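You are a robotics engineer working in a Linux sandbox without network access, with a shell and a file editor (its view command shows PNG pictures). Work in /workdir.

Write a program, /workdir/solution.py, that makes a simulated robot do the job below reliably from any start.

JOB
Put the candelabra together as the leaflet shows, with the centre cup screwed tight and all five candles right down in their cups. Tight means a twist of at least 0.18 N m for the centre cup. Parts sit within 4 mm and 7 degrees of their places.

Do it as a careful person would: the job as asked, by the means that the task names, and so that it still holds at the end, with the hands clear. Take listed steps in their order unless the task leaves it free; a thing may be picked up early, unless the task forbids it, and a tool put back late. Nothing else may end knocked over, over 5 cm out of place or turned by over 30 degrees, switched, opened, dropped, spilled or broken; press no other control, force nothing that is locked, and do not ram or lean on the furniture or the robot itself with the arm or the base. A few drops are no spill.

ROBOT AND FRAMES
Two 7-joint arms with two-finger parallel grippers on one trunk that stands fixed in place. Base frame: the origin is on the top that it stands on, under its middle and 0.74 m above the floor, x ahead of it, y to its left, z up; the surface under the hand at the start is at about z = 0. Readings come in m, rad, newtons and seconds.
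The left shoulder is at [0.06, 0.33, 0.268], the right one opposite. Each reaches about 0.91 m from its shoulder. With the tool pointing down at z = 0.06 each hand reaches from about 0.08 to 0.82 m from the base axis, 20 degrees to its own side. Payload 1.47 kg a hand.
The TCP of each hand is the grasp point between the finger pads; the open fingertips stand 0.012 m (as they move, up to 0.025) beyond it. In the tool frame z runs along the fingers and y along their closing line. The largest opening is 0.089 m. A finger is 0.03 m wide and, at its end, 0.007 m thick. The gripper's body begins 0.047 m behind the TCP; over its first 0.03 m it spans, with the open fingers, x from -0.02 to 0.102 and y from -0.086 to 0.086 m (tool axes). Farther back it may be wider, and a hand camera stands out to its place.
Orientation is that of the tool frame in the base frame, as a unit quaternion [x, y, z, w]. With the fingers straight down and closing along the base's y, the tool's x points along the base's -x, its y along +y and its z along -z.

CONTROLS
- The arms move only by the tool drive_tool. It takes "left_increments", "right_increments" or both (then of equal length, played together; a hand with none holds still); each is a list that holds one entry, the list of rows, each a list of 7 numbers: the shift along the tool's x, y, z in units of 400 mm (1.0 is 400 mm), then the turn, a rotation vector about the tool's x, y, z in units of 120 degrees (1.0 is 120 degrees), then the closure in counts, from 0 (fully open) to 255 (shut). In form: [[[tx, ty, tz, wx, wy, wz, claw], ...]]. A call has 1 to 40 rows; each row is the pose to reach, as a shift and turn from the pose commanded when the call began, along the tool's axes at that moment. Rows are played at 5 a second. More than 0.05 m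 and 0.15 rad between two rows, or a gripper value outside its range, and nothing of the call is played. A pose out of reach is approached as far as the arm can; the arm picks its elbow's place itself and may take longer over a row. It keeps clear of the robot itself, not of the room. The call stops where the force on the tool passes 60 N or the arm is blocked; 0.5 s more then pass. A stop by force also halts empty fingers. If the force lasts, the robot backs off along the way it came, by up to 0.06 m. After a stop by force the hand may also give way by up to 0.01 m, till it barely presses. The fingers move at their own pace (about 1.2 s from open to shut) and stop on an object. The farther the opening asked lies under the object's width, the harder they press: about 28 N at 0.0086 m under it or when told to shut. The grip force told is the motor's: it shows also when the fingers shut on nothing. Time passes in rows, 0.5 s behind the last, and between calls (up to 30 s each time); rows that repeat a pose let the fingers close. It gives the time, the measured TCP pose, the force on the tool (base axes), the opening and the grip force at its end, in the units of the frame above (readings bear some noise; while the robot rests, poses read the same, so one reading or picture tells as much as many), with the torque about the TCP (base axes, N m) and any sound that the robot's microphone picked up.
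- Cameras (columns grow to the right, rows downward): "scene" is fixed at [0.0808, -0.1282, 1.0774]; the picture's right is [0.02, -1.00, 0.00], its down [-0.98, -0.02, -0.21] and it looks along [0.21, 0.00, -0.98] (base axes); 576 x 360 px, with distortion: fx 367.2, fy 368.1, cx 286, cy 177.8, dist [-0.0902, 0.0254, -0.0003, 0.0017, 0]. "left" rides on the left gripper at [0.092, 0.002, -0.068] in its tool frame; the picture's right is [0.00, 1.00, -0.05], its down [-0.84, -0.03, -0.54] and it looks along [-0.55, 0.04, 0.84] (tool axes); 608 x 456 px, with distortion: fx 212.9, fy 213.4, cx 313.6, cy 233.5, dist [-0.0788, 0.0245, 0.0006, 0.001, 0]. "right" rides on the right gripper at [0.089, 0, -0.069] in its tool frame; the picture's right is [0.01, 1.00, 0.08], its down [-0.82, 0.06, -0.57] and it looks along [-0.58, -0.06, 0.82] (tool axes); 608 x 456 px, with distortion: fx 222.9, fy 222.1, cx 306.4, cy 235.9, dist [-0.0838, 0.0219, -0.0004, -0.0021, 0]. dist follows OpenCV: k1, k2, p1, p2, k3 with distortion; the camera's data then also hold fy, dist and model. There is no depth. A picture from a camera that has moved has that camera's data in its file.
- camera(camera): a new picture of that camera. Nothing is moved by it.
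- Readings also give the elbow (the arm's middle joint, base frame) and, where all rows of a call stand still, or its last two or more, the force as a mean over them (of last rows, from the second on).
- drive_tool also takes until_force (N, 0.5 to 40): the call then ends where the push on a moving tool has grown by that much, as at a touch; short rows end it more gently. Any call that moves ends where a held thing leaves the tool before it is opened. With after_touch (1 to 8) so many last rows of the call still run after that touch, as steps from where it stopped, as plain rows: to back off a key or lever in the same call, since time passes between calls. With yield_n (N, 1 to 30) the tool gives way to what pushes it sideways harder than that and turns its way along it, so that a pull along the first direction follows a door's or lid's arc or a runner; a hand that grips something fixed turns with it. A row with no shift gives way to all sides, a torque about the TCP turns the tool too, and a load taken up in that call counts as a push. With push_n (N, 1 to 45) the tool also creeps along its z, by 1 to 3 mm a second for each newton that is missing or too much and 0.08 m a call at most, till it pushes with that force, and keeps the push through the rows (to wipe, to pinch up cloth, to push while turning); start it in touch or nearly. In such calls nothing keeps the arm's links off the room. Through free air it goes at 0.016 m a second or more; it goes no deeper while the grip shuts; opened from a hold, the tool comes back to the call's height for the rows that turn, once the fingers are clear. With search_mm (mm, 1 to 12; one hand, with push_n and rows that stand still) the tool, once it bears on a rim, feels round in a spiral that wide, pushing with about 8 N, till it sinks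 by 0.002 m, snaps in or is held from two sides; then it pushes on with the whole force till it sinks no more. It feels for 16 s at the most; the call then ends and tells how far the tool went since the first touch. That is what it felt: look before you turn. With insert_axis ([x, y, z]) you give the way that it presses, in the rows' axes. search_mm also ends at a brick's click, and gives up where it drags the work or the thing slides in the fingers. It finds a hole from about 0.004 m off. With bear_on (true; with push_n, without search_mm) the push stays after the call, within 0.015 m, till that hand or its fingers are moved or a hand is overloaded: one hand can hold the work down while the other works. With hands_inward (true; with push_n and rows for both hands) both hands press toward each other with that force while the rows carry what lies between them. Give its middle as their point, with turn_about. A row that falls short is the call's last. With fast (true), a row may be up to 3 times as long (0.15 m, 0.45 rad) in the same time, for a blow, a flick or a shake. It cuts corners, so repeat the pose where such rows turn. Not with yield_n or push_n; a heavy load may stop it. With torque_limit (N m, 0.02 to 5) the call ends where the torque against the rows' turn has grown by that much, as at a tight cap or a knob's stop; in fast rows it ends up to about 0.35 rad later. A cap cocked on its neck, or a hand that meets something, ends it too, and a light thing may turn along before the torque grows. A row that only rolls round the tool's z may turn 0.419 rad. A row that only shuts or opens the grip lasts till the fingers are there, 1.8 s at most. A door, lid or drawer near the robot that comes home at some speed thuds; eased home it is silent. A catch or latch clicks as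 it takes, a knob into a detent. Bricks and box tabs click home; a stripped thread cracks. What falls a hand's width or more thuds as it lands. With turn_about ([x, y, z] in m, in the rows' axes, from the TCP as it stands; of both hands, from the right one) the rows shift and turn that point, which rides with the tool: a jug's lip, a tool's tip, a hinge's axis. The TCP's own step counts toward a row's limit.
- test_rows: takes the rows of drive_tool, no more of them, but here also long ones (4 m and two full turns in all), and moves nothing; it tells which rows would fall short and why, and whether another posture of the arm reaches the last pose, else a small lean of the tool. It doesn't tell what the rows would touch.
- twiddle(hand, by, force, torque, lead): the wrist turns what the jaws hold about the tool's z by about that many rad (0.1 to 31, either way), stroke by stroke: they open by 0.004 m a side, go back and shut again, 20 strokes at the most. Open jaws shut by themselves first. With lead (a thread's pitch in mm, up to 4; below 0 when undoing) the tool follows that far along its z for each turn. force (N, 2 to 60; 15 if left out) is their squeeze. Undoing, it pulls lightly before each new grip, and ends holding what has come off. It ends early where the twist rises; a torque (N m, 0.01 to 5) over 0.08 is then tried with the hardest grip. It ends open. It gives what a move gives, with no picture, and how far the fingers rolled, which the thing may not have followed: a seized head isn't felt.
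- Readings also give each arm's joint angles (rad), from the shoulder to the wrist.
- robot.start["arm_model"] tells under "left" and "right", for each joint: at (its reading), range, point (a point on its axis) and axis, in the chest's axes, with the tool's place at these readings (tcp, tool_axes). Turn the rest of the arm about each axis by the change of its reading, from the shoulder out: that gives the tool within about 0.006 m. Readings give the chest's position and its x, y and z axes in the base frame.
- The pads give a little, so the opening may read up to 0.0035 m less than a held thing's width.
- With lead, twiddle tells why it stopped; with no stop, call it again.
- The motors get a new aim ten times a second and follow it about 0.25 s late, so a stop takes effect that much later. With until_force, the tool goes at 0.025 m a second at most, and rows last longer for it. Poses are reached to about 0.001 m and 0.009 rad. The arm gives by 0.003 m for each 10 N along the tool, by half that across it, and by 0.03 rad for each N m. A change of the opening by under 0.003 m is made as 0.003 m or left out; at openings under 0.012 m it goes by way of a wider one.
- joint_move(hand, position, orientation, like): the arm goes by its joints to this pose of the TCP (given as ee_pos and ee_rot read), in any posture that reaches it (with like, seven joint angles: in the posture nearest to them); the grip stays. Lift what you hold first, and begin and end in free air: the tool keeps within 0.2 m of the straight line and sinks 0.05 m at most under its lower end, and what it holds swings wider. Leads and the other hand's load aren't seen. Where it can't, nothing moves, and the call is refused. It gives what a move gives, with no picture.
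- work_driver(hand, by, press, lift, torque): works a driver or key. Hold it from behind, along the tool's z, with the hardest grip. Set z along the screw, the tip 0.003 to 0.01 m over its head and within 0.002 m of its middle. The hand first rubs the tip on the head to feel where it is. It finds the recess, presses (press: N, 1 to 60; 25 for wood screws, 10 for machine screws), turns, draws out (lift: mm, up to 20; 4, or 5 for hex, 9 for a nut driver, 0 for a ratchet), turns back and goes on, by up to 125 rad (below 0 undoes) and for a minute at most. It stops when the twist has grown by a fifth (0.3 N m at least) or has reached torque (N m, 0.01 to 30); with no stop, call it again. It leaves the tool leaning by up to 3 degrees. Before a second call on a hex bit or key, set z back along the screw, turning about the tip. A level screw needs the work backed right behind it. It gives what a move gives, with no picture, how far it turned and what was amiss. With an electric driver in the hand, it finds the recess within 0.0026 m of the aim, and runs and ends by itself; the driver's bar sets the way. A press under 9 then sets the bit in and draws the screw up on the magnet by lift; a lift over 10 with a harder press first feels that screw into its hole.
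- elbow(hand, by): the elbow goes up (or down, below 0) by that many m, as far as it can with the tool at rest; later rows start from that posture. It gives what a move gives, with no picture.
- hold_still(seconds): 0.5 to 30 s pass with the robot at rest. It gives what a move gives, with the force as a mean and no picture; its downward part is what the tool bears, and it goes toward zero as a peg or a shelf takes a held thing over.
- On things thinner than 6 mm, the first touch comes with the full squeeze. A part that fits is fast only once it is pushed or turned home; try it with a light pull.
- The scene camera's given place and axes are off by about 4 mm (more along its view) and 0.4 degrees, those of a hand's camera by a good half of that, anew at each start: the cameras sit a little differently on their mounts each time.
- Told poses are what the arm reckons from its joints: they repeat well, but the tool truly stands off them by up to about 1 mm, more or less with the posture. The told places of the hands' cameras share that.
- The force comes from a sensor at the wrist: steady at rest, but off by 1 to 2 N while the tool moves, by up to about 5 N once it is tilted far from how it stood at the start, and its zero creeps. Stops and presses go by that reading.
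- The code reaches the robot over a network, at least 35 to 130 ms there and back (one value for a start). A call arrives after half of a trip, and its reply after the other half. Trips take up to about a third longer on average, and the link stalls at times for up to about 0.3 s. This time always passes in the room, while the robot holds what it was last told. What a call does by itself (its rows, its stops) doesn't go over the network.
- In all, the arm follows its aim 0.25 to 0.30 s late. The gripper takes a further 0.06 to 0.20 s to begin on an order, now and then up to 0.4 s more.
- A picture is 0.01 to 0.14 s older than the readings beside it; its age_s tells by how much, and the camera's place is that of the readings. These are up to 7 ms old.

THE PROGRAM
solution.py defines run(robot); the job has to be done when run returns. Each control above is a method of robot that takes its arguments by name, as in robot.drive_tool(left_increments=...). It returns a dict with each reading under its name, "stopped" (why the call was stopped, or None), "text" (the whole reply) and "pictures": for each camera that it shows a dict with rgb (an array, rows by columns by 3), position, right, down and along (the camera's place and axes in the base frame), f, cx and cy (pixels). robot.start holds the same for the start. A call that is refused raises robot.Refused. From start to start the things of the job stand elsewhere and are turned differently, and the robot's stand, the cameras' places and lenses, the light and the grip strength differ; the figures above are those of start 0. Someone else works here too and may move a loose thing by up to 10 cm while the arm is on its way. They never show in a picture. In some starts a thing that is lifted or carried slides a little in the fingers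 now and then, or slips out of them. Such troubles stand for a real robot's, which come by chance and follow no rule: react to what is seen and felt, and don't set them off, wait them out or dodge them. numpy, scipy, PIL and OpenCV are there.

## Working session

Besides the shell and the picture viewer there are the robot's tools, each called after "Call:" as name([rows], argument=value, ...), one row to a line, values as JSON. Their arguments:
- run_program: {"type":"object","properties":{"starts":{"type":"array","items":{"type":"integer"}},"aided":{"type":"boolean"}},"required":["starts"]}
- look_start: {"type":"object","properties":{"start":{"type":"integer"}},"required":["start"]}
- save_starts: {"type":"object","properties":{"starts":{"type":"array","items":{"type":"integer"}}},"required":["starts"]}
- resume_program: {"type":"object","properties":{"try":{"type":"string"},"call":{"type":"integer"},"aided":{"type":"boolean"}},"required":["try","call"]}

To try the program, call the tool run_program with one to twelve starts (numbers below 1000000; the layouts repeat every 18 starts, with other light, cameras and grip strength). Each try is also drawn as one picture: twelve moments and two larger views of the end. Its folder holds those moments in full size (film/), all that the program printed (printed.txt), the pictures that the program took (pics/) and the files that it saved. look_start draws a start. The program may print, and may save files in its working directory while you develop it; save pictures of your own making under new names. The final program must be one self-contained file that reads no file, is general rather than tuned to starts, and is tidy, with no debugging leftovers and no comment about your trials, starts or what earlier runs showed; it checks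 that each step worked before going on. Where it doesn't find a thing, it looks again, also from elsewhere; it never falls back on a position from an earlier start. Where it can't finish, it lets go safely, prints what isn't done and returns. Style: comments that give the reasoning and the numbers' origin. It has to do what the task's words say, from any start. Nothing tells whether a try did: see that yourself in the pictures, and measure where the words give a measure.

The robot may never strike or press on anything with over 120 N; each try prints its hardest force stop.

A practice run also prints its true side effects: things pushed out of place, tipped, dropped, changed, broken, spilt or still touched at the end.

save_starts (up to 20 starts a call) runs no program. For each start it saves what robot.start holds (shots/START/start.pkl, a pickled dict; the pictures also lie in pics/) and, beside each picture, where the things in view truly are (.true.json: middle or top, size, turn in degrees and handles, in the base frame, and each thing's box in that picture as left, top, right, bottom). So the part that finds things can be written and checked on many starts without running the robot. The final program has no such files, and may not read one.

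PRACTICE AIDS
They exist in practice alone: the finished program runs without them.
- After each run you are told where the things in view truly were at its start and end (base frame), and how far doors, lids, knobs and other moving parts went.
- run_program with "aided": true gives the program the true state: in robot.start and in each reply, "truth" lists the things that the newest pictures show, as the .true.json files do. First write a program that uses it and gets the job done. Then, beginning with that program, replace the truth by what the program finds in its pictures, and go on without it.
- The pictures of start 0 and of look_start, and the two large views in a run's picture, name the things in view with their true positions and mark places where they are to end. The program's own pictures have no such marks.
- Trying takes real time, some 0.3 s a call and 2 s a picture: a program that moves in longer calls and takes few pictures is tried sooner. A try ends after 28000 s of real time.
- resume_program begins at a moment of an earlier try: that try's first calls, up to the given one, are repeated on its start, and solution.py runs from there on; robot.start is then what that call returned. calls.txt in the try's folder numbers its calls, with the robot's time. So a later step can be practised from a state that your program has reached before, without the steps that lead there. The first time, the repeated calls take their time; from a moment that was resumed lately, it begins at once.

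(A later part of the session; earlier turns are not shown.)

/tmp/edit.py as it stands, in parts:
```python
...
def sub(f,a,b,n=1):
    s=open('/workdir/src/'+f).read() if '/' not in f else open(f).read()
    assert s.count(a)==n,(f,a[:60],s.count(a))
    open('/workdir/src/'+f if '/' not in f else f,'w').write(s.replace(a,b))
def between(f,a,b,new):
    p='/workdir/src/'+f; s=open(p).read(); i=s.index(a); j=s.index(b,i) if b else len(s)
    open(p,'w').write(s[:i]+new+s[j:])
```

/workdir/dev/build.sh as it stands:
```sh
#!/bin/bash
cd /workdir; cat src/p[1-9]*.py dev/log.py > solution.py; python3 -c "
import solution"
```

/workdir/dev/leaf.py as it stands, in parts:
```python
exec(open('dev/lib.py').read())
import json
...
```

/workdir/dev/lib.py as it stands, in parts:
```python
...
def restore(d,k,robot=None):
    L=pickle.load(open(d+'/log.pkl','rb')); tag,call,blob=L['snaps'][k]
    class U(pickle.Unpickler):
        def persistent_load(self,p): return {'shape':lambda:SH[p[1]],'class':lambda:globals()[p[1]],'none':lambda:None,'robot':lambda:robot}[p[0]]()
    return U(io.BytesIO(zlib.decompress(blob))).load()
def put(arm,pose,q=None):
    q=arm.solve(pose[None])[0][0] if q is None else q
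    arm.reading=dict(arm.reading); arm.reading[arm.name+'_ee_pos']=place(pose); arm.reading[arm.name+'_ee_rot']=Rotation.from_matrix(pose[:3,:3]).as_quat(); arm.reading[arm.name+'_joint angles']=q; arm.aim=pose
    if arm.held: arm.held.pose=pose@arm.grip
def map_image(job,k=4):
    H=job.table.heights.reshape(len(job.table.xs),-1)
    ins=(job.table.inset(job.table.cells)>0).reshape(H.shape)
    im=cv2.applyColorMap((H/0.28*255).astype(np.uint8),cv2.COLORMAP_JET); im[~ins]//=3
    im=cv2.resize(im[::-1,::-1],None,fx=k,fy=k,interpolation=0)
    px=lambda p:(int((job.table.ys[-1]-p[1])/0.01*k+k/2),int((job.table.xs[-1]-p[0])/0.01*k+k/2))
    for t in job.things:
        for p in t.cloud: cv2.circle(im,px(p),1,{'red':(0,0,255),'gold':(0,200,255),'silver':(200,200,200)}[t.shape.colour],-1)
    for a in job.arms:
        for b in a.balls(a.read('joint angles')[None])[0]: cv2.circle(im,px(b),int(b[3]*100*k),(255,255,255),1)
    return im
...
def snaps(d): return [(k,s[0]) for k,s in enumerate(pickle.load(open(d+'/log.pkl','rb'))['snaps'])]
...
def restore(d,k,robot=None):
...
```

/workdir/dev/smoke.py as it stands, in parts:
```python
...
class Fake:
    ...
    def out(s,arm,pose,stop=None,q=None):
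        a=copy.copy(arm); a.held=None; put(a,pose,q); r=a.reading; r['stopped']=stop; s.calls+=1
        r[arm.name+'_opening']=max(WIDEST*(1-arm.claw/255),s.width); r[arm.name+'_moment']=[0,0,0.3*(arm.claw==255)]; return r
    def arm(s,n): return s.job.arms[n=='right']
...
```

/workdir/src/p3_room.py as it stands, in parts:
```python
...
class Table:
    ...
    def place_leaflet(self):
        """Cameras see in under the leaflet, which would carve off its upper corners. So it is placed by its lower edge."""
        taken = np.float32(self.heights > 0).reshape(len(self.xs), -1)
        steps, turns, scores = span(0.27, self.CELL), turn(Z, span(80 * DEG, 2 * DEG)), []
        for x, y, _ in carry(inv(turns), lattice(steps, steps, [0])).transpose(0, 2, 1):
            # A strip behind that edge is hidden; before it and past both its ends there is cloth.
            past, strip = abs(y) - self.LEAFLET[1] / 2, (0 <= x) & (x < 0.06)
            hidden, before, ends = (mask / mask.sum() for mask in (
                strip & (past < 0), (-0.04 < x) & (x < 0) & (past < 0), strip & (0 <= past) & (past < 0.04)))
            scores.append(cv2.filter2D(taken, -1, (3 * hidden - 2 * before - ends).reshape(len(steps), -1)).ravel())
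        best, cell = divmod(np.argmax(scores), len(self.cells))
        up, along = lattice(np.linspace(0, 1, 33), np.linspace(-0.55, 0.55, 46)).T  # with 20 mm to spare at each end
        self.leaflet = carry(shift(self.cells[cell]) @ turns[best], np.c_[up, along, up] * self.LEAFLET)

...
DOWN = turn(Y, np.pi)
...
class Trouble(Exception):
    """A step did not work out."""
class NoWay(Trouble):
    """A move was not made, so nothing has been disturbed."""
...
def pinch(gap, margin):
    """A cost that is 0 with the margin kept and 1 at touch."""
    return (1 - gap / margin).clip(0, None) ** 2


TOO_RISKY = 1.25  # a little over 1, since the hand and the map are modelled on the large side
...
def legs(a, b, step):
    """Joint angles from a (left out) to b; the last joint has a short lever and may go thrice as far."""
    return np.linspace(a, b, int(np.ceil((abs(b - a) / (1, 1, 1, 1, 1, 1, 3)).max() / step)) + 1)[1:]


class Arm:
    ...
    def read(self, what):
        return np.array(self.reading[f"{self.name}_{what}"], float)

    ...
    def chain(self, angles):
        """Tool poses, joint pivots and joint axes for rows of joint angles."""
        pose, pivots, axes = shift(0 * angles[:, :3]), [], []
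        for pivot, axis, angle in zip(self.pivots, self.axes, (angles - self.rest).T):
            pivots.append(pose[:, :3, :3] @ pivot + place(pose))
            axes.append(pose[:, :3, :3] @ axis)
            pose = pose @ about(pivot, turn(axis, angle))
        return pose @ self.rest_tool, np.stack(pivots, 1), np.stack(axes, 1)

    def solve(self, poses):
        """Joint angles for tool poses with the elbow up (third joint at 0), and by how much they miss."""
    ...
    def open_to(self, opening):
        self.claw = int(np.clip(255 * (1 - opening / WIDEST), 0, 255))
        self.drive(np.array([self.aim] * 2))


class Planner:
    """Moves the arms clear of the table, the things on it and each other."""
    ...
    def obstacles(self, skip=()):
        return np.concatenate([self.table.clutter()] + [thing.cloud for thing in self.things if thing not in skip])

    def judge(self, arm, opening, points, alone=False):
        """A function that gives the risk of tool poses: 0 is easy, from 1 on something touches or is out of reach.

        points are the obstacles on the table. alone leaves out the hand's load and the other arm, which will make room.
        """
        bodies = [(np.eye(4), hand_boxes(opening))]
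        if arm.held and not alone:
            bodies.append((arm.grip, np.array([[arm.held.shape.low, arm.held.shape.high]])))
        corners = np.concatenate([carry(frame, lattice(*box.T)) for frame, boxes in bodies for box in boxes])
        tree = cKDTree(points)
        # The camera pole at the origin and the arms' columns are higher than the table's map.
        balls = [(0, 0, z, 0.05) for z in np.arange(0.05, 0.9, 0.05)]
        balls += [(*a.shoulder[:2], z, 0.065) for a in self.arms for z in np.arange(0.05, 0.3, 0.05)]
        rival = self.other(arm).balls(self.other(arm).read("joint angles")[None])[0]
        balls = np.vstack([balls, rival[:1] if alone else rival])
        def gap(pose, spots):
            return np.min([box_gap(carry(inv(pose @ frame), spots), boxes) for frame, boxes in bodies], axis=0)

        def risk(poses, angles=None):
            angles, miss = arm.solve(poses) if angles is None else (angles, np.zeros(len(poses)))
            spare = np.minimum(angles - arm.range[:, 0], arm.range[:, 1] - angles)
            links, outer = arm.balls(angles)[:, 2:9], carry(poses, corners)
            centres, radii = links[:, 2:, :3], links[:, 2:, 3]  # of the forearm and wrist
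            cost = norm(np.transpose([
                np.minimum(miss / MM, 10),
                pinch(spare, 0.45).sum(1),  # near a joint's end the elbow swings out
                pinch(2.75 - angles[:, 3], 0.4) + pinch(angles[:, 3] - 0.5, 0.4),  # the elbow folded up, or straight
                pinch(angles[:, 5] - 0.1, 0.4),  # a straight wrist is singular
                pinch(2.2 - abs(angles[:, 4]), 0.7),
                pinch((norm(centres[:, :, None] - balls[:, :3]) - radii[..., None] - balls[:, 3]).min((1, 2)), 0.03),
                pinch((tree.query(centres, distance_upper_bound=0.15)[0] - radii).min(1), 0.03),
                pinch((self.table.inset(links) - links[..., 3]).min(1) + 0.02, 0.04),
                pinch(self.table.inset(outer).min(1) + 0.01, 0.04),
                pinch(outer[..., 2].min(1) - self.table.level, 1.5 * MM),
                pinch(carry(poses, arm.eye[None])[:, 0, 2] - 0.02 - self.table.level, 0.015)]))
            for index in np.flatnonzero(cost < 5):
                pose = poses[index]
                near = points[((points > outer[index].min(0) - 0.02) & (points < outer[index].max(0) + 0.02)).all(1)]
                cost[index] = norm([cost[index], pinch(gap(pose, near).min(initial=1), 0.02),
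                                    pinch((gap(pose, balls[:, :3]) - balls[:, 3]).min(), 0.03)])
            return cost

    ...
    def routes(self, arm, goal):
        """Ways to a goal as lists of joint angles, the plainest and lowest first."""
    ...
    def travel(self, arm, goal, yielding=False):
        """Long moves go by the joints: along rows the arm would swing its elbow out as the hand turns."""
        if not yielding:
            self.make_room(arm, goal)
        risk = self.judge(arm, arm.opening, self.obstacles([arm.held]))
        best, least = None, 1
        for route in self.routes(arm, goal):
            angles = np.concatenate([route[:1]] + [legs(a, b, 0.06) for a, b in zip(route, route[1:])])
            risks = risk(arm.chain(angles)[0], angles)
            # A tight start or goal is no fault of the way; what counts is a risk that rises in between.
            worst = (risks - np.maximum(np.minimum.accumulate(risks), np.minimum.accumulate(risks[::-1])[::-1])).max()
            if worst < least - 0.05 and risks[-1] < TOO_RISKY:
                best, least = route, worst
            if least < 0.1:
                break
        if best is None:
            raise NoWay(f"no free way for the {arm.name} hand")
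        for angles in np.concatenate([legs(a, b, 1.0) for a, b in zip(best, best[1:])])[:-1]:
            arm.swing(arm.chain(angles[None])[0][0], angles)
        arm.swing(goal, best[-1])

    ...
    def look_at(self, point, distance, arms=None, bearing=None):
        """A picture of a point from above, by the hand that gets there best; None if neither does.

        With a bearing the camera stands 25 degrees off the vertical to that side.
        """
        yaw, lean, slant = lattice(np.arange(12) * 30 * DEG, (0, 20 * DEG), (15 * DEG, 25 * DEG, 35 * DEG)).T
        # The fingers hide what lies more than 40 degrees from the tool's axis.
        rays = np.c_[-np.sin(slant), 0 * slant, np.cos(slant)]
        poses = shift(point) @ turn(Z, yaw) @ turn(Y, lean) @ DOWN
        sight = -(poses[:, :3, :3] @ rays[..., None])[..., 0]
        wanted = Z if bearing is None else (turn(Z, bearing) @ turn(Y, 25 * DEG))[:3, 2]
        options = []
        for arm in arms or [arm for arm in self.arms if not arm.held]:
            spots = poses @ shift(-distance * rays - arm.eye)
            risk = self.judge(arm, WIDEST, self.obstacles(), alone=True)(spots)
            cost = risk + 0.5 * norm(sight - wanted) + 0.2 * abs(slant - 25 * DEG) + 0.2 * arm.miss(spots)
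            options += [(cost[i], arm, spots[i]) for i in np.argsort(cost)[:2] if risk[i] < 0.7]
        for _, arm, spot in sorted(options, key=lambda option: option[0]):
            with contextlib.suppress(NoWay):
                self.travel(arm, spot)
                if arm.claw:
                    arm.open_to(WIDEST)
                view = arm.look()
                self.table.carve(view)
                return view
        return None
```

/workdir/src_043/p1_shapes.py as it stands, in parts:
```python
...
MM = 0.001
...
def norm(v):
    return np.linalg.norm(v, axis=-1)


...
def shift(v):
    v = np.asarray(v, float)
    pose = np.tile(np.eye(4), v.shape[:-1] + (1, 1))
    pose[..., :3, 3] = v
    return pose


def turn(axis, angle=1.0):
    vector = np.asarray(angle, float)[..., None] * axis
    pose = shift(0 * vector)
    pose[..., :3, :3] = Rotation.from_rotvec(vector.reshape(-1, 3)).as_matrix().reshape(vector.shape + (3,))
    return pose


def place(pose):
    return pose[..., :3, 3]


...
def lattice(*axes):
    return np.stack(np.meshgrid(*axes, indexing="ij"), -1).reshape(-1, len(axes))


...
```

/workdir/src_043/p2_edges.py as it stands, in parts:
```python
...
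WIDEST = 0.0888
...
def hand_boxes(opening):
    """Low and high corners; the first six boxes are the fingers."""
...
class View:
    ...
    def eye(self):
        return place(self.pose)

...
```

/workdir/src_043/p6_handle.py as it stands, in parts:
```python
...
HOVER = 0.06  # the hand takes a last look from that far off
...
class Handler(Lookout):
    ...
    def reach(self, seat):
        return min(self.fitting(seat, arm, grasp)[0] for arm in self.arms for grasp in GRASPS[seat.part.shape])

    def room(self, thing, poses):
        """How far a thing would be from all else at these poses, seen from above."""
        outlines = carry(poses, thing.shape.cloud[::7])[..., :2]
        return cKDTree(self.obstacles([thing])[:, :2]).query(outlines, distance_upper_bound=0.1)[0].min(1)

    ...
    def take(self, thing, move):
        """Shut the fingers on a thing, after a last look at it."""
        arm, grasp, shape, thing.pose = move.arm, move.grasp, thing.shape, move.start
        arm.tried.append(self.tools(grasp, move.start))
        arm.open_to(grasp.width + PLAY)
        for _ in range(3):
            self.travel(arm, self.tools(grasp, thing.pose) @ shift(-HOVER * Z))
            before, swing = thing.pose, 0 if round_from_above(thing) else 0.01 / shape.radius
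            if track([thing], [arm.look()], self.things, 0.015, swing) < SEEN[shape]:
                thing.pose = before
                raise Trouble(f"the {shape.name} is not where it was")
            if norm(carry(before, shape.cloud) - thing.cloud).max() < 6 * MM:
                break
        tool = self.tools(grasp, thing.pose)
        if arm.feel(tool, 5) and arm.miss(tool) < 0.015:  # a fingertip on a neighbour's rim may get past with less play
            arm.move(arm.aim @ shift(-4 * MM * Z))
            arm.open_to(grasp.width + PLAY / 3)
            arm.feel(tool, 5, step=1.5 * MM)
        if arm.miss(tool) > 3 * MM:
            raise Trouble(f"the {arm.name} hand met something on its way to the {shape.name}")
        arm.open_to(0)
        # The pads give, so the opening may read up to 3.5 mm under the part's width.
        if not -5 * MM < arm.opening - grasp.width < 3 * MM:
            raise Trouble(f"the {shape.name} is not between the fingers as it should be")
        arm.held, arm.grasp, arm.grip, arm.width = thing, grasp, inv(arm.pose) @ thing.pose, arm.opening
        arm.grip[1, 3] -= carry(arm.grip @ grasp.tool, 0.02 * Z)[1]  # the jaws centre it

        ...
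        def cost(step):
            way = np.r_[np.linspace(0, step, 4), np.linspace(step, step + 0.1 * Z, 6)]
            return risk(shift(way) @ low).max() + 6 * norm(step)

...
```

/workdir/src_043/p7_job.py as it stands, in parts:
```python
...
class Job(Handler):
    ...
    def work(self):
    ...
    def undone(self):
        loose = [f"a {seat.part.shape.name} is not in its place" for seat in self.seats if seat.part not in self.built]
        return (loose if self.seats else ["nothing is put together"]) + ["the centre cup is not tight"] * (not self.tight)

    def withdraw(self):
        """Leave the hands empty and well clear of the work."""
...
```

View /tmp/a.png

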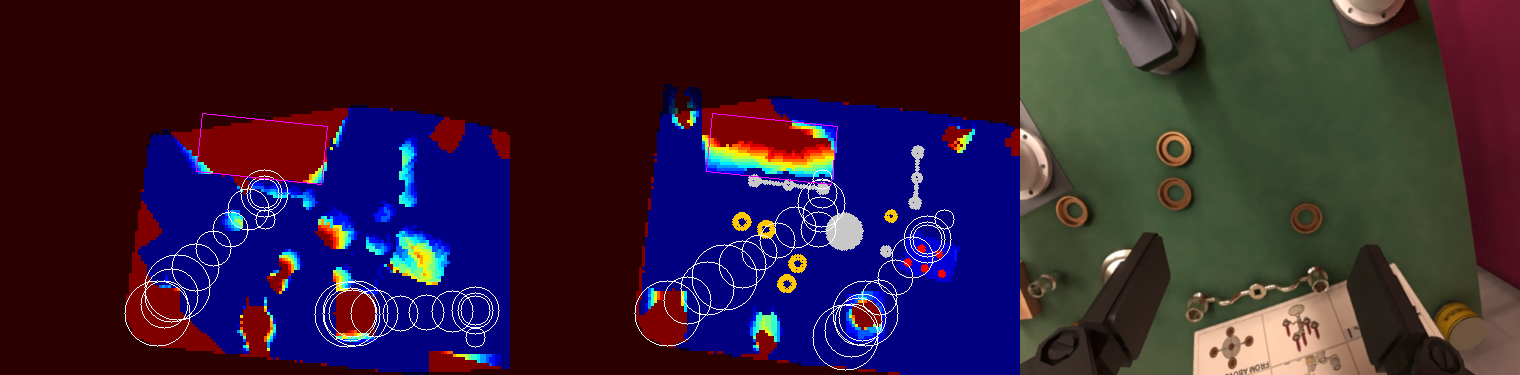

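```bash
cd /workdir && cat > /tmp/e.py <<'E'
exec(open('dev/edit.py').read())
f='p3_room.py'
sub(f,'''        up, along = lattice(np.linspace(0, 1, 33), np.linspace(-0.55, 0.55, 46)).T  # with 20 mm to spare at each end
''','''        up, along = lattice(np.linspace(0.3, 1, 24), np.linspace(-0.55, 0.55, 46)).T  # its upper part, a little wider
''')
sub(f,'''    def judge(self, arm, opening, points, alone=False):
        """A function that gives the risk of tool poses: 0 is easy, from 1 on something touches or is out of reach.

        points are the obstacles on the table. alone leaves out the hand's load and the other arm, which will make room.
        """
        bodies = [(np.eye(4), hand_boxes(opening))]
''','''    def judge(self, arm, openings, points, alone=False, berth=0.0):
        """A function that gives the risk of tool poses: 0 is easy, from 1 on something touches or is out of reach.

        points are the obstacles on the table; within berth of them the hand counts as touching, at any of the openings.
        alone leaves out the hand's load and the other arm, which will make room.
        """
        bodies = [(np.eye(4), hand_boxes(opening)) for opening in np.atleast_1d(openings)]
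''')
sub(f,'''                pinch(2.75 - angles[:, 3], 0.4)''','''                pinch(2 - angles[:, 0], 0.3),  # from behind the camera pole there is hardly a way back
                pinch(2.75 - angles[:, 3], 0.4)''')
sub(f,'''                near = points[((points > outer[index].min(0) - 0.02) & (points < outer[index].max(0) + 0.02)).all(1)]
                cost[index] = norm([cost[index], pinch(gap(pose, near).min(initial=1), 0.02),''','''                near = points[((points > outer[index].min(0) - 0.03) & (points < outer[index].max(0) + 0.03)).all(1)]
                cost[index] = norm([cost[index], pinch(gap(pose, near).min(initial=1) - berth, 0.02),''')
between(f,'''        risk = self.judge(arm, arm.opening, self.obstacles([arm.held]))
''','''        if best is None:''','''        points, best, least = self.obstacles([arm.held]), None, np.inf
        if self.judge(arm, arm.opening, points)(goal[None])[0] > TOO_RISKY:
            raise NoWay(f"no room for the {arm.name} hand")
        risk = self.judge(arm, arm.opening, points, berth=5 * MM)  # the joints don't keep quite in step
        for route in self.routes(arm, goal):
            angles = np.concatenate([route[:1]] + [legs(a, b, 0.04) for a, b in zip(route, route[1:])])
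            risks = risk(arm.chain(angles)[0], angles)
            # A tight start or goal is no fault of the way; what counts is a risk that rises in between.
            rises = risks - np.maximum(np.minimum.accumulate(risks), np.minimum.accumulate(risks[::-1])[::-1])
            if rises.max() < 0.95 and rises.sum() < least - 0.1:
                best, least = route, rises.sum()
            if least < 0.3:
                break
''')
sub(f,'''            risk = self.judge(arm, WIDEST, self.obstacles(), alone=True)(spots)
''','''            # Nothing may come between the fingers, as they are set for the next grasp right there.
            risk = self.judge(arm, (0, WIDEST / 2, WIDEST), self.obstacles(), alone=True, berth=0.01)(spots)
''')
f='p6_handle.py'
sub(f,'''        arm.open_to(0)
        self.travel(arm, tool @ shift(-HOVER * Z))
''','''        arm.open_to(0)
        if arm.opening > 3 * MM:
            raise Trouble(f"something is between the fingers of the {arm.name} hand")
        self.travel(arm, tool @ shift(-HOVER * Z))
''')
sub('dev/lib.py'.join(['./','']),'''    for a in job.arms:
        if not hasattr(a,'tried')''','''    if not hasattr(t,'leaflet'): t.place_leaflet()
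    for a in job.arms:
        if not hasattr(a,'tried')''')
E
python3 /tmp/e.py; cat dev/smoke2.py; cat dev/resume.py; cat > /tmp/a.py <<'E'
exec(open('dev/lib.py').read())
d='runs/043_start302'
job,loc=restore(d,45); arm=loc['self']; goal=loc['goal']
put(arm,shift([.2905,.3295,.340])@turn(Z,np.pi)@DOWN)
risk=job.judge(arm,arm.opening,job.obstacles([arm.held]),berth=.005)
for n,route in enumerate(job.routes(arm,goal)):
    angles = np.concatenate([route[:1]] + [legs(a, b, 0.04) for a, b in zip(route, route[1:])])
    risks = risk(arm.chain(angles)[0], angles)
    r = (risks - np.maximum(np.minimum.accumulate(risks), np.minimum.accumulate(risks[::-1])[::-1]))
    print(n,r.max().round(2),r.sum().round(2),risks if n==0 else '')
    if n>12: break
for d,k,call in (('runs/043_start303',16,332),('runs/043_start305',47,1292)):
    job,loc=restore(d,k); arm=loc['self']
    risk=job.judge(arm,arm.opening,job.obstacles([arm.held]))
    print(d,risk(np.array([arm.pose,shift(-.02*Z)@arm.pose,loc['goal']])))
E
python3 /tmp/a.py
```

```text
__name__='x'
exec(open('dev/smoke.py').read())
d=sys.argv[1]; V,M,L=run_views(d,False); r=Fake(); job,seat=restore(d,int(sys.argv[2]),r); stub(job,r,V[0])
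Trouble.__init__=lambda s,*a:print('TROUBLE',*a)
_m=Arm.move
def move(a,*g):
    if len(g)>1: print('   SIDESTEP',place(g[1])-place(g[0]))
    _m(a,*g)
Arm.move=move
job.sight_held=lambda *a:True
_p=job.plan
def plan(seat,aside):
    m=_p(seat,aside); print(seat.part.shape.name,say(m) if m.arm else None); return m
job.plan=plan
job.work(); job.withdraw(); print(job.undone(),r.calls)
# usage: resume.py RUN SNAP  -> solution.py that carries on from that snapshot
import sys,pickle,base64,subprocess
subprocess.run('/workdir/dev/build.sh')
L=pickle.load(open(sys.argv[1]+'/log.pkl','rb')); tag,call,blob=L['snaps'][int(sys.argv[2])]
open('/workdir/solution.py','a').write(f'''
import base64 as _b64
_BLOB = {base64.b64encode(blob)!r}
def _jinit(self, robot):
    SH = {{s.name: s for s in (FOOT, *KIT)}}
    class U(_pk.Unpickler):
        def persistent_load(s, p): return {{'shape':lambda:SH[p[1]],'class':lambda:globals()[p[1]],'none':lambda:None,'robot':lambda:robot}}[p[0]]()
    job, extra = U(_io.BytesIO(_zlib.decompress(_b64.b64decode(_BLOB)))).load()
    self.__dict__.update(job.__dict__); _LOG_JOB[:] = [self]; _LOG['calls'] = {call}
Job.__init__ = _jinit
Job.prepare = lambda self: None
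''' + (open(sys.argv[3]).read() if len(sys.argv)>3 else ''))
print('resume at call',call,tag)
0 1.67 11.65 [0.02 0.01 0.07 0.17 0.28 0.41 0.53 0.64 0.73 0.8  0.83 0.82 0.79 0.72 0.63 0.51 0.38 0.26 0.14 0.05 0.01 0.   0.   0.   0.   0.   0.   0.   0.   0.   0.   0.03 1.02 1.92 0.92 0.25 0.24 1.24 1.41]
1 0.83 9.85 
2 0.86 9.15 
3 0.86 9.16 
4 0.79 8.34 
5 1.89 12.46 
6 0.83 10.37 
7 0.86 10.46 
8 0.86 10.52 
9 0.79 8.74 
10 1.82 40.68 
11 1.92 40.36 
12 2.05 43.19 
13 2.02 42.7 
runs/043_start303 [1.23 1.34 3.06]
runs/043_start305 [0.01 0.01 0.01]
```

```bash
cd /workdir && cat > /tmp/e.py <<'E'
exec(open('dev/edit.py').read())
f='p3_room.py'
sub(f,'''            if rises.max() < 0.95 and rises.sum() < least - 0.1:
                best, least = route, rises.sum()
            if least < 0.3:
''','''            cost = (rises ** 3).sum()
            if rises.max() < 0.95 and cost < least - 0.01:
                best, least = route, cost
            if least < 0.01:
''')
E
python3 /tmp/e.py; for r in 033_start18 033_start205 033_start207; do python3 - <<E
exec(open('dev/lib.py').read())
print([k for k,s in snaps('runs/$r') if s=='advance'][0])
E
done; cat dev/smoke.py | head -60
```

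```text
1
3
3
# runs the job from a snapshot against a kinematic stand-in, with the vision stubbed
exec(open('/workdir/dev/lib.py').read())
class Fake:
    class Refused(Exception): pass
    def out(s,arm,pose,stop=None,q=None):
        a=copy.copy(arm); a.held=None; put(a,pose,q); r=a.reading; r['stopped']=stop; s.calls+=1
        r[arm.name+'_opening']=max(WIDEST*(1-arm.claw/255),s.width); r[arm.name+'_moment']=[0,0,0.3*(arm.claw==255)]; return r
    def arm(s,n): return s.job.arms[n=='right']
    def joint_move(s,hand,position,orientation,like): return s.out(s.arm(hand),shift(position)@turn(Rotation.from_quat(orientation).as_rotvec()),q=np.array(like))
    def twiddle(s,hand,**k): return s.out(s.arm(hand),s.arm(hand).aim,'x')
    def drive_tool(s,**k):
        n='left' if 'left_increments' in k else 'right'; rows=np.array(k[n+'_increments'][0]); assert len(rows)<=40,len(rows)
        P=shift(rows[:,:3]*.4)@turn(rows[:,3:6]*120*DEG); D=inv(np.concatenate([[np.eye(4)],P[:-1]]))@P
        assert norm(place(D)).max()<.05 and norm(rotvec(D)).max()<.15
        return s.out(s.arm(n),s.arm(n).aim@P[-1])
def stub(job,r,v):
    r.job=job; r.width=0; r.calls=0; Arm.look=lambda a:copy.copy(v) if v else type("V",(),dict(tool=a.pose,near=lambda *a:None))()
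    globals()['track']=lambda *a,**k:1; globals()['refine']=lambda *a,**k:None
    job.sight_held=lambda *a:True; job.sight_stand=lambda *a:True; job.table.carve=lambda v:None; job.prepare=lambda:None
    def take(t,m): r.width=m.grasp.width; Job.take(job,t,m)
    def gauge(seat,views):
        seat.part.pose=seat.pose
        if seat.part not in job.built: job.built.append(seat.part)
    def find_again(t):
        return rested(PAN,shift(place(t.pose)),job.table.level) if t.shape is PAN and 70<tilt(t.pose)<80 else t.pose
    job.take=take; job.gauge=gauge; job.find_again=find_again
if __name__=='__main__':
    d=sys.argv[1]; V,M,L=run_views(d,False); r=Fake(); job,seat=restore(d,int(sys.argv[2]),r); stub(job,r,V[0])
    Trouble.__init__=lambda s,*a:print('TROUBLE',*a)
    _p=job.plan
    def plan(seat,aside):
        m=_p(seat,aside); print(seat.part.shape.name,say(m) if m.arm else None); return m
    job.plan=plan
    job.work(); job.withdraw(); print(job.undone(),r.calls)
```

```bash
cd /workdir && (time python3 dev/smoke2.py runs/033_start18 1 2>&1 | grep -v ' fit$' | tail -8) 2>&1 | grep -v '^$\|user\|sys' & cd /workdir; python3 dev/smoke2.py runs/033_start205 3 2>&1 | grep -v ' fit$' | tail -8; wait;  python3 dev/smoke2.py runs/033_start207 3 2>&1 | grep -v ' fit$' | tail -8
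```

```text
TROUBLE neither hand gets at the long branch
long branch None
TROUBLE neither hand gets at the long branch
long branch right slant 0 cost 0.49 from [ 0.54 -0.09 -0.  ]/0 to [ 0.48 -0.09 -0.  ]/0 drag
candle right slant -62 cost 1.28 from [ 0.33 -0.4   0.  ]/0 to [ 0.3  0.  -0. ]/0 carry
candle left slant 32 cost 1.39 from [ 0.28 -0.44  0.  ]/0 to [ 0.18 -0.08 -0.  ]/0 carry
candle right slant -32 cost 1.21 from [ 0.29 -0.49  0.  ]/0 to [ 0.3   0.04 -0.  ]/0 carry
[] 302
real	1m49.371s
bead left slant 0 cost 0.95 from [ 0.54  0.38 -0.01]/0 to [ 0.54  0.   -0.01]/0 carry
TROUBLE no free way for the right hand
drip pan left slant -12 cost 1.57 from [ 0.45  0.34 -0.01]/0 to [ 0.22  0.   -0.01]/0 carry
drip pan left slant -32 cost 1.49 from [ 0.26  0.5  -0.01]/0 to [ 0.46  0.   -0.01]/0 carry
candle right slant 32 cost 1.38 from [ 0.07  0.15 -0.  ]/0 to [ 0.38  0.   -0.01]/0 carry
candle right slant 32 cost 1.96 from [ 0.03  0.1  -0.  ]/0 to [ 0.38  0.   -0.01]/0 carry
[] 344
[] 218
```

```bash
cd /workdir && cat src/p1_shapes.py src/p2_edges.py
```

```text
"""Assemble the candelabra with two arms and their hand cameras."""
import collections
import contextlib
import copy
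import itertools
from functools import cache, cached_property

import cv2
import numpy as np
from scipy import ndimage
from scipy.spatial import ConvexHull, cKDTree
from scipy.spatial.transform import Rotation

MM = 0.001
DEG = np.pi / 180
X, Y, Z = np.eye(3)
inv = np.linalg.inv


# ---------------------------------------------------------------------------
# Poses: 4 x 4 matrices, or stacks of them
# ---------------------------------------------------------------------------

def norm(v):
    return np.linalg.norm(v, axis=-1)


def unit(v):
    return v / (norm(v)[..., None] + 1e-12)


def wrap(angle, period=2 * np.pi):
    return (angle + period / 2) % period - period / 2


def heading(v):
    return np.arctan2(v[..., 1], v[..., 0])


def shift(v):
    v = np.asarray(v, float)
    pose = np.tile(np.eye(4), v.shape[:-1] + (1, 1))
    pose[..., :3, 3] = v
    return pose


def turn(axis, angle=1.0):
    vector = np.asarray(angle, float)[..., None] * axis
    pose = shift(0 * vector)
    pose[..., :3, :3] = Rotation.from_rotvec(vector.reshape(-1, 3)).as_matrix().reshape(vector.shape + (3,))
    return pose


def place(pose):
    return pose[..., :3, 3]


def rotvec(pose):
    return Rotation.from_matrix(pose[..., :3, :3]).as_rotvec()


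def carry(pose, points):
    """Points given in the frame of a pose, seen from outside."""
    return points @ np.swapaxes(pose[..., :3, :3], -1, -2) + (place(pose)[:, None] if pose.ndim == 3 else place(pose))


def about(point, motion):
    """The motion with its turn made about this point."""
    return shift(point) @ motion @ shift(-point)


def apart(a, b):
    """How far two poses differ; a turn counts as at 0.1 m from their origin."""
    error = inv(a) @ b
    return np.maximum(norm(place(error)), 0.1 * norm(rotvec(error)))


def lattice(*axes):
    return np.stack(np.meshgrid(*axes, indexing="ij"), -1).reshape(-1, len(axes))


def span(reach, step):
    """Steps to both sides of zero."""
    count = round(reach / step)
    return np.arange(-count, count + 1) * step


# ---------------------------------------------------------------------------
# Shapes of the parts, in mm. A body is a pair: its edge elements (point,
# tangent, the normals of the two faces that meet there) and a test for inside.
# ---------------------------------------------------------------------------

PITCH = 1.5  # mm between edge elements, some 3 px at working distance
FACETS = 48  # such a polygon lies within 0.2 % of its circle


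def stations(a, b):
    count = max(1, round(norm(b - a) / PITCH))
    return a + (b - a) * (np.arange(count)[:, None] + 0.5) / count


def elements(*columns):
    return np.stack(np.broadcast_arrays(*columns), -2).reshape(-1, 4, 3)


def spun(vectors, axis, count, phase=0.0):
    """Copies of the vectors, evenly spread round the axis."""
    return carry(turn(axis, (np.arange(count) + phase) * 2 * np.pi / count), np.atleast_2d(vectors))


def sleeve(points, tangent, normal, axis):
    """Lengthwise elements of a round face; the two that the view grazes form its outline."""
    return elements(spun(points, axis, FACETS), spun(tangent, axis, FACETS),
                    spun(normal, axis, FACETS, -0.5), spun(normal, axis, FACETS, 0.5))


def turned(profile, x=0.0):
    """A body of revolution about the upright through x. Its (radius, height) corners run up the outside."""
    corners = np.array([(r, 0, z) for r, z in profile], float)
    following = np.roll(corners, -1, 0)
    normals = np.cross(Y, unit(following - corners))
    edges = []
    for a, b, before, after in zip(corners, following, np.roll(normals, 1, 0), normals):
        if a[0] > 0:
            edges.append(elements(*(spun(v, Z, round(2 * np.pi * a[0] / PITCH)) for v in (a, Y, before, after))))
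        if a[0] + b[0] > 0 and abs(b[2] - a[2]) > PITCH:
            edges.append(sleeve(stations(a, b), unit(b - a), after, Z))
    edges = np.concatenate(edges)
    edges[:, 0, 0] += x
    section = np.zeros((2000, 3000), np.uint8)  # at 0.1 mm
    cv2.fillPoly(section, [np.round(np.array(profile) * 10).astype(np.int32)], 1)
    return edges, lambda px, py, pz: section[(pz * 10).astype(int), (np.hypot(px - x, py) * 10).astype(int)] > 0


def tube(path, radius):
    """A round rod along (x, z) corners."""
    corners = np.array([(x, 0, z) for x, z in path], float)
    edges, core = [], []
    for a, b in zip(corners, corners[1:]):
        core.append(stations(a, b))
        edges.append(sleeve(core[-1] - a + radius * Y, unit(b - a), Y, unit(b - a)))
        edges[-1][:, 0] += a
    core = cKDTree(np.concatenate(core)[:, ::2])
    return np.concatenate(edges), lambda px, py, pz: (
        np.hypot(core.query(np.stack(np.broadcast_arrays(px, pz), -1))[0], py) < radius)


def square(side, bottom, top, hole=False):
    """A square post, or a square hole, round the z axis."""
    edges, sign = [], -1 if hole else 1
    for out, along in ((X, Y), (Y, -X), (-X, -Y), (-Y, X)):
        a, b = (out - along) * side / 2, (out + along) * side / 2
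        edges += [elements(stations(a + top * Z, b + top * Z), along, Z, sign * out),
                  elements(stations(a + bottom * Z, b + bottom * Z), along, sign * Z, sign * out),
                  elements(stations(b + bottom * Z, b + top * Z), Z, sign * out, sign * along)]
    return np.concatenate(edges), lambda px, py, pz: (
        (np.maximum(abs(px), abs(py)) < side / 2) & (pz > bottom) & (pz < top))


class Shape:
    """A part's form in metres, with its origin in the middle of its underside and z up."""

    def __init__(self, name, colour, bodies, hole=None):
        self.name, self.colour = name, colour
        edges = np.concatenate([body[0] for body in bodies + [hole] if body])
        low, high = np.floor(edges[:, 0].min(0)), np.ceil(edges[:, 0].max(0))
        cells = np.ix_(*(np.arange(a, b) + 0.5 for a, b in zip(low, high)))
        solid = np.any([inside(*cells) for _, inside in bodies], axis=0)
        self.solid = np.pad(solid & ~hole[1](*cells) if hole else solid, 1)
        self.low, self.high = low * MM, high * MM
        self.middle, self.radius = (self.low + self.high) / 2, norm(self.high - self.low) / 2
        self.points, self.tangents, self.normals = edges[:, 0] * MM, edges[:, 1], edges[:, 2:]
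        self.crease = (edges[:, 2] * edges[:, 3]).sum(1) < np.cos(35 * DEG)
        skin = np.argwhere(self.solid & ~ndimage.binary_erosion(self.solid))
        self.cloud = (skin[np.unique(skin // 5, axis=0, return_index=True)[1]] - 0.5) * MM + self.low

    def contains(self, points):
        cells = ((points - self.low) / MM + 1).astype(int).clip(0, np.array(self.solid.shape) - 1)
        return self.solid[cells[..., 0], cells[..., 1], cells[..., 2]]

    def blocks(self, points, eye):
        """Which sight lines from the points to the eye pass through the part (all in its own frame)."""
        enter, leave = cross_box(points, eye, self.low, self.high)
        hit = enter < leave
        steps = enter[hit, None] + (leave - enter)[hit, None] * np.linspace(0, 1, round(self.high[2] / (1.5 * MM)) + 20)
        hit[hit] = self.contains(points[hit, None] + steps[..., None] * (eye - points[hit])[:, None]).any(1)
        return hit


def cross_box(points, eye, low, high):
    """Shares of the way from each point to the eye at which it enters and leaves a box."""
    a, b = (low - points) / (eye - points + 1e-12), (high - points) / (eye - points + 1e-12)
    return np.minimum(a, b).max(-1).clip(0, None), np.maximum(a, b).min(-1).clip(None, 1)


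# The profiles were traced from close side views of the parts, rectified to scale.
SOCKET = [(0, 0), (14, 0), (16, 2.4), (9, 7), (9, 11), (19, 15.8), (19, 17.8), (14.1, 17.8), (14.1, 42), (12.1, 42),
          (10.8, 40.4), (10.8, 22), (0, 22)]


def branch(name, arm):
    """A hub with a square hole and a candle socket on each side, arm mm from its middle."""
    bend = [(15, 8), (0.28 * arm, 8), (0.43 * arm, 23), (0.51 * arm, 25), (0.59 * arm, 23), (0.74 * arm, 8), (arm - 9, 8)]
    bodies = [turned([(0, 0), (15, 0), (16, 1), (16, 15), (15, 16), (0, 16)])]
    for side in (-1, 1):
        bodies += [turned(SOCKET, side * arm), tube([(side * x, z) for x, z in bend], 4.5)]
    return Shape(name, "silver", bodies, square(12.6, 0, 16, hole=True))


LONG, SHORT = branch("long branch", 115), branch("short branch", 85)
FOOT = Shape("foot", "silver", [
    turned([(0, 0), (60, 0), (60, 5), (47, 14), (19, 27), (11, 40), (16, 46), (10, 56), (12, 72), (9, 86), (16, 90),
            (16, 95), (0, 95)]),
    square(11.3, 95, 148.5), turned([(0, 148), (3.8, 148), (3.8, 161), (0, 161)])])
BEAD = Shape("bead", "gold", [turned([
    (9.6, 0), (13, 0), (16.3, 3), (17.9, 7), (18.5, 11), (17.9, 15), (16.3, 19), (13, 22), (9.6, 22), (8.7, 21),
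    (8.7, 1)])])
CUP = Shape("centre cup", "silver", [turned([
    (4, 0), (12, 0), (12, 14), (17, 18), (17, 23), (14, 26), (14, 46), (12, 46), (10.8, 44.4), (10.8, 26), (0, 26),
    (0, 16), (4, 16)])])
PAN = Shape("drip pan", "gold", [turned([(14.8, 0), (23, 0), (28, 4.5), (28, 10.7), (24.8, 10.7), (22, 3.7), (14.8, 3.7)])])
CANDLE = Shape("candle", "red", [turned([(0, 0), (10.5, 0), (10.5, 88), (3, 100), (0, 100)])])


# ---------------------------------------------------------------------------
# The hand, as boxes in the tool frame
# ---------------------------------------------------------------------------

WIDEST = 0.0888


def fingertip(opening):
    """How far the fingertips stand beyond the TCP: they swing on 55 mm links."""
    return np.sqrt(0.055 ** 2 - (opening / 2 - 0.009) ** 2) - 0.0297


def hand_boxes(opening):
    """Low and high corners; the first six boxes are the fingers."""
    half, tip = opening / 2, fingertip(opening)
    finger = np.array([[(-0.016, half, tip - 0.036), (0.016, half + 0.012, tip)],
                       [(-0.016, half - 0.003, tip - 0.05), (0.016, half + 0.024, tip - 0.036)],
                       [(-0.016, half - 0.003, -0.09), (0.016, half + 0.04, tip - 0.05)]])
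    body = [[(-0.029, -0.052, -0.15), (0.029, 0.052, -0.047)],
            [(-0.04, -0.045, -0.29), (0.04, 0.045, -0.14)],  # wrist
            [(0.07, -0.016, -0.1), (0.112, 0.016, -0.06)],  # camera
            [(0.03, -0.006, -0.13), (0.08, 0.006, -0.085)],  # its bracket
            [(-0.055, -0.016, -0.12), (-0.03, 0.016, -0.084)]]  # the box on the hand's back
    return np.concatenate([finger, np.sort(finger * (1, -1, 1), axis=1), body])


# ---------------------------------------------------------------------------
# Pictures, and fitting the shapes to their edges. Polished metal takes any
# colour from its surroundings, so places are measured by edges alone.
# ---------------------------------------------------------------------------

class Thing:
    def __init__(self, shape, pose):
        self.shape, self.pose = shape, pose

    @property
    def middle(self):
        return carry(self.pose, self.shape.middle)

    @property
    def cloud(self):
        return carry(self.pose, self.shape.cloud)


class Mount:
    """How a camera truly sits against its told pose."""

    def __init__(self):
        self.error = np.eye(4)


def sample(image, pixels):
    count = pixels.size // 2
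    sheet = np.resize(pixels.astype(np.float32), (count // 512 + 1, 512, 2))  # OpenCV takes at most 32767 rows
    values = cv2.remap(image, sheet, None, cv2.INTER_LINEAR).reshape(sheet.size // 2, -1)
    return values[:count].reshape(pixels.shape[:-1] + image.shape[2:])


class View:
    def __init__(self, picture, mount, tool=None, opening=WIDEST):
        self.rgb = np.ascontiguousarray(picture["rgb"], np.uint8)
        self.mount, self.tool, self.opening = mount, tool, opening
        self.told = shift(picture["position"])
        axes = np.transpose([picture["right"], picture["down"], picture["along"]])
        self.told[:3, :3] = Rotation.from_matrix(axes).as_matrix()
        self.focal = np.array([picture["f"], picture.get("fy", picture["f"])])
        self.centre = np.array([picture["cx"], picture["cy"]])
        self.dist = np.array(picture.get("dist", np.zeros(5)), float)
        self.size = np.array(self.rgb.shape[1::-1])
        self.focus, self.scope = np.zeros(3), np.inf
        self.load = None  # the thing that the hand held when it took the picture

    def near(self, point, reach):
        """The same picture, in which only the edges near a point count."""
        view = copy.copy(self)
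        view.focus, view.scope = point, reach
        return view

    @property
    def pose(self):
        return self.told @ self.mount.error

    @property
    def eye(self):
        return place(self.pose)

    def project(self, points):
        return self.pixels(carry(inv(self.pose), points))

    def pixels(self, local):
        x, y = np.moveaxis(local[..., :2] / local[..., 2:].clip(1e-3, None), -1, 0)
        k1, k2, p1, p2, k3 = self.dist
        # Beyond the picture's corner the lens formula would fold back.
        rr = np.minimum(x * x + y * y, 1.5 * ((self.centre / self.focal) ** 2).sum())
        bulge = 1 + rr * (k1 + rr * (k2 + rr * k3)) + 2 * (p1 * y + p2 * x).clip(-0.1, 0.1)
        return np.stack([x * bulge + p2 * rr, y * bulge + p1 * rr], -1) * self.focal + self.centre

    def slopes(self, points):
        """Pixels that each point moves for a metre along x, y and z."""
        return (self.project(points[:, None] + 1e-5 * np.eye(3)) - self.project(points)[:, None]) / 1e-5

    def frames(self, pixels, margin=4):
        return ((pixels > margin) & (pixels < self.size - 1 - margin)).all(-1)

    def shows(self, points):
        """Which points are in a hand's picture and not behind its fingers."""
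        boxes, back = hand_boxes(self.opening)[:7, :, None], inv(self.tool)
        enter, leave = cross_box(carry(back, points), carry(back, self.eye), boxes[:, 0] - MM, boxes[:, 1] + MM)
        return self.frames(self.project(points)) & (enter >= leave).all(0)

    def outline(self, group, others=()):
        """Points and tangents of those edges of a group of things that this camera can see."""
        found = []
        for thing in group:
            shape = thing.shape
            sight = unit(carry(inv(thing.pose), self.eye) - shape.points)[:, None]
            facing = (shape.normals * sight).sum(-1)
            # Silver shows a line, too, where what it mirrors changes from the cloth to the room.
            rising = (2 * facing[..., None] * shape.normals - sight) @ thing.pose[2, :3] > -0.15
            tone = (facing > 0) * (1 + rising * (shape.colour == "silver"))
            shown = (tone[:, 0] != tone[:, 1]) | (shape.crease & (tone[:, 0] > 0))
            # Sight lines start a cell off the surface, else the part would hide its own edges.
            proud = shape.points[shown] + 1.2 * MM * unit(shape.normals[shown].sum(1))
            found.append((carry(thing.pose, shape.points[shown]), shape.tangents[shown] @ thing.pose[:3, :3].T,
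                          carry(thing.pose, proud)))
        points, tangents, proud = map(np.concatenate, zip(*found))
        seen = self.shows(points) & (norm(points - self.focus) < self.scope)
        for thing in {*group, *others, self.load} - {None}:
            back = inv(thing.pose)
            seen[seen] = ~thing.shape.blocks(carry(back, proud[seen]), carry(back, self.eye))
        return points[seen], tangents[seen]

    def across(self, points, tangents):
        """Unit normals of edges in the picture."""
        return unit((self.slopes(points) * tangents[..., None]).sum(1))[:, ::-1] * (1, -1)

    @cached_property
    def grain(self):
        """Per pixel the doubled angle of the edge there as a vector: of length 1 on a clear edge, 0 on cloth."""
        image = cv2.GaussianBlur(np.log(self.rgb.astype(np.float32) + 25), (0, 0), 0.7)
        gx, gy = (cv2.Sobel(image, -1, *order, scale=1 / 8) for order in ((1, 0), (0, 1)))
        power = (gx * gx + gy * gy).sum(2)
        noise = 8 * np.median(power) + 2e-4
        return np.dstack([(gx * gx - gy * gy).sum(2), 2 * (gx * gy).sum(2)]) / (power + noise)[..., None]

    @cached_property
    def tints(self):
        """Per pixel the logs of red over green, of green over blue, and of green."""
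        red, green, blue = np.moveaxis(np.log(cv2.GaussianBlur(self.rgb.astype(np.float32), (0, 0), 1.2) + 4), 2, 0)
        return np.dstack([red - green, green - blue, green])

    @cached_property
    def cloth(self):
        """Where the picture shows bare cloth: wide, smooth, and green against the rest of this picture."""
        redness, yellowness, brightness = np.moveaxis(self.tints, 2, 0)
        smooth = norm(cv2.GaussianBlur(self.grain, (0, 0), 1)) < 0.3
        greenest = np.percentile(redness[smooth], 10)
        sure = smooth & (redness < greenest + 0.05)
        # Sheen greys the cloth, hence the loose bound; a greenish wall is brighter or yellower.
        like = (smooth & (redness < greenest / 2 + 0.1) & (brightness < np.median(brightness[sure]) + 0.6)
                & (yellowness < np.median(yellowness[sure]) + 0.2))
        patches = ndimage.label(ndimage.binary_opening(like, np.ones((3, 3))))[0]
        return (np.bincount(patches.ravel())[patches] > like.size / 100) & (patches > 0)

    def find_edges(self, pixels, normals, reach):
        """The likeliest edge within reach pixels along each normal, and its weight."""
        steps = span(reach + 1.5, 0.5)
        along = normals[:, None, ::-1] * (1, -1)
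        image = cv2.GaussianBlur(self.rgb.astype(np.float32), (0, 0), 0.6)
        line = sum(sample(image, pixels[:, None] + steps[:, None] * normals[:, None] + side * along) for side in (-1, 0, 1)) / 3
        rise = norm(line[:, 2:] - line[:, :-2])
        before, here, after = rise[:, :-2], rise[:, 1:-1], rise[:, 2:]
        offsets = steps[2:-2] + 0.25 * (before - after) / np.minimum(before - 2 * here + after, -1e-6)
        contrast = here / (norm(line[:, 2:-2]) + 40)
        strength = (here >= before) * (here >= after) * contrast ** 2 / (contrast ** 2 + 0.05 ** 2)
        best = np.arange(len(pixels)), (strength * contrast ** 0.3 * np.exp(-(offsets / reach) ** 2)).argmax(1)
        return pixels + offsets[best].clip(-reach - 1, reach + 1)[:, None] * normals, strength[best]


def agreement(group, views, motions=np.eye(4)[None], others=(), blur=0.0, most=250):
    """For each motion of the group, how well its edges lie on like edges of the pictures: 0 by chance, 1 at best."""
    total, count = np.zeros(len(motions)), np.zeros(len(motions))
    for view in views:
        points, tangents = view.outline(group, others)
        stride = len(points) // most + 1
        points, tangents = points[::stride], tangents[::stride]
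        if len(points) < 10:
            continue
        moved = carry(motions, points)
        pixels = view.project(moved)
        tx, ty = np.moveaxis(unit(view.project(carry(motions, points + 1e-4 * tangents)) - pixels), -1, 0)
        grain = sample(cv2.GaussianBlur(view.grain, (0, 0), blur) if blur else view.grain, pixels)
        total += (grain[..., 0] * (ty * ty - tx * tx) - grain[..., 1] * 2 * tx * ty).sum(1)
        count += len(points)
    return total / np.maximum(count, 30)


def refine(group, views, slack, others=(), frame=None, mount=None, reaches=(4, 2.5, 1.5, 1.5)):
    """Move a group rigidly onto the pictures' edges by robust least squares.

    slack is how far it may be off: three shifts and three turns in the given frame (by default upright,
    at its middle). With a mount, that camera's error is solved for as well.
    """
    frame = shift(group[0].middle) if frame is None else frame
    slack = np.r_[slack, np.array([3 * MM] * 3 + [0.3 * DEG] * 3) * bool(mount)] + 1e-9
    moved = np.zeros(12)
    for reach in reaches:
        rows, gaps, weights = [], [], []
        for view in views:
            points, tangents = view.outline(group, others)
            if len(points) == 0:
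                continue
            pixels, normals = view.project(points), view.across(points, tangents)
            edges, weight = view.find_edges(pixels, normals, reach)
            pull = (view.slopes(points) * normals[:, None]).sum(-1)
            twists = [np.hstack([pull @ f[:3, :3], np.cross(points - place(f), pull) @ f[:3, :3]]) for f in (frame, view.pose)]
            rows.append(np.hstack([twists[0], -twists[1] * (view.mount is mount)]) * slack)
            gaps.append(((edges - pixels) * normals).sum(1))
            weights.append(weight)
        if not rows:
            return
        rows, gaps, weights = map(np.concatenate, (rows, gaps, weights))
        step = np.zeros(12)
        for scale in (0.8, 0.5, 0.35, 0.35):
            weighted = rows.T * weights / (1 + ((gaps - rows @ step) / (scale * reach)) ** 2)
            step = np.linalg.solve(weighted @ rows + np.eye(12), weighted @ gaps - moved)
        moved += step
        step = step * slack
        motion = frame @ shift(step[:3]) @ turn(step[3:6]) @ inv(frame)
        frame = shift(carry(motion, place(frame)) - place(frame)) @ frame
        for thing in group:
            thing.pose = motion @ thing.pose
        if mount:
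            mount.error = mount.error @ shift(step[6:9]) @ turn(step[9:])
```

```bash
cd /workdir && cat > /tmp/s3.py <<'E'
src=open('dev/smoke2.py').read().replace("job.work(); job.withdraw(); print(job.undone(),r.calls)","")
exec(src)
import traceback
_t=Planner.travel
def travel(self,arm,goal,yielding=False):
    try: _t(self,arm,goal,yielding)
    except NoWay:
        print('   FROM',place(arm.pose),arm.read('joint angles'),'TO',place(goal),arm.solve(goal[None])[0],[f.name for f in traceback.extract_stack()[-4:-1]],arm.held and arm.held.shape.name)
        for berth in (0,.005):
            risk=self.judge(arm,arm.opening,self.obstacles([arm.held]),berth=berth); out=[]
            for route in self.routes(arm,goal):
                angles = np.concatenate([route[:1]] + [legs(a, b, 0.04) for a, b in zip(route, route[1:])])
                risks = risk(arm.chain(angles)[0], angles)
                rr = (risks - np.maximum(np.minimum.accumulate(risks), np.minimum.accumulate(risks[::-1])[::-1]))
                out.append((rr.max(),risks))
            print(berth,len(out),min(out,key=lambda o:o[0]) if out else None)
        raise SystemExit
Planner.travel=travel
job.work()
E
python3 /tmp/s3.py runs/033_start205 3 2>&1 | tail -8
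```

```text
bead right slant 0 cost 0.19 from [ 0.54  0.   -0.01]/0 to [0.3  0.18 0.11]/0 fit
short branch left slant 12 cost 1.43 from [ 0.26 -0.05 -0.01]/0 to [0.3  0.18 0.13]/0 fit
centre cup right slant 0 cost 0.42 from [ 0.38  0.   -0.01]/0 to [0.3  0.18 0.14]/0 fit
drip pan right slant -12 cost 0.80 from [ 0.37  0.28 -0.01]/0 to [0.34 0.08 0.11]/0 fit
TROUBLE no free way for the right hand
   FROM [0.3  0.18 0.25] [ 1.14  0.31  0.    1.57 -0.    1.26 -2.54] TO [0.36 0.29 0.08] [[ 1.19  1.08  0.    0.79 -0.2   1.35 -1.11]] ['pick', 'take', 'take'] None
0 10 (np.float64(0.7463552625478439), array([0.  , 0.  , 0.  , 0.  , 0.  , 0.03, 0.33, 0.75, 0.64, 0.35, 0.22, 0.49, 0.53, 0.47, 0.14, 0.06, 0.03, 0.  , 0.  , 0.13, 0.19]))
0.005 10 (np.float64(1.1903267219978932), array([0.  , 0.  , 0.  , 0.  , 0.01, 0.18, 0.68, 1.24, 1.11, 0.7 , 0.52, 0.91, 0.96, 0.87, 0.39, 0.24, 0.19, 0.05, 0.06, 0.38, 0.46]))
```

```bash
cd /workdir && dev/build.sh && grep -c INJECT solution.py; tail -5 solution.py | cut -c1-150; df -h . | tail -1; du -sh runs
```

```text
0
def run(robot):
    t = _time.process_time()
    try: _run(robot)
    finally:
        _save(); print(' ' * 3000); print('cpu', round(_time.process_time() - t), 'calls', _LOG['calls'], 'views', len(_LOG['views']))
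/dev/vda        252G  8.3G   73G  11% /
6.7G	runs
```

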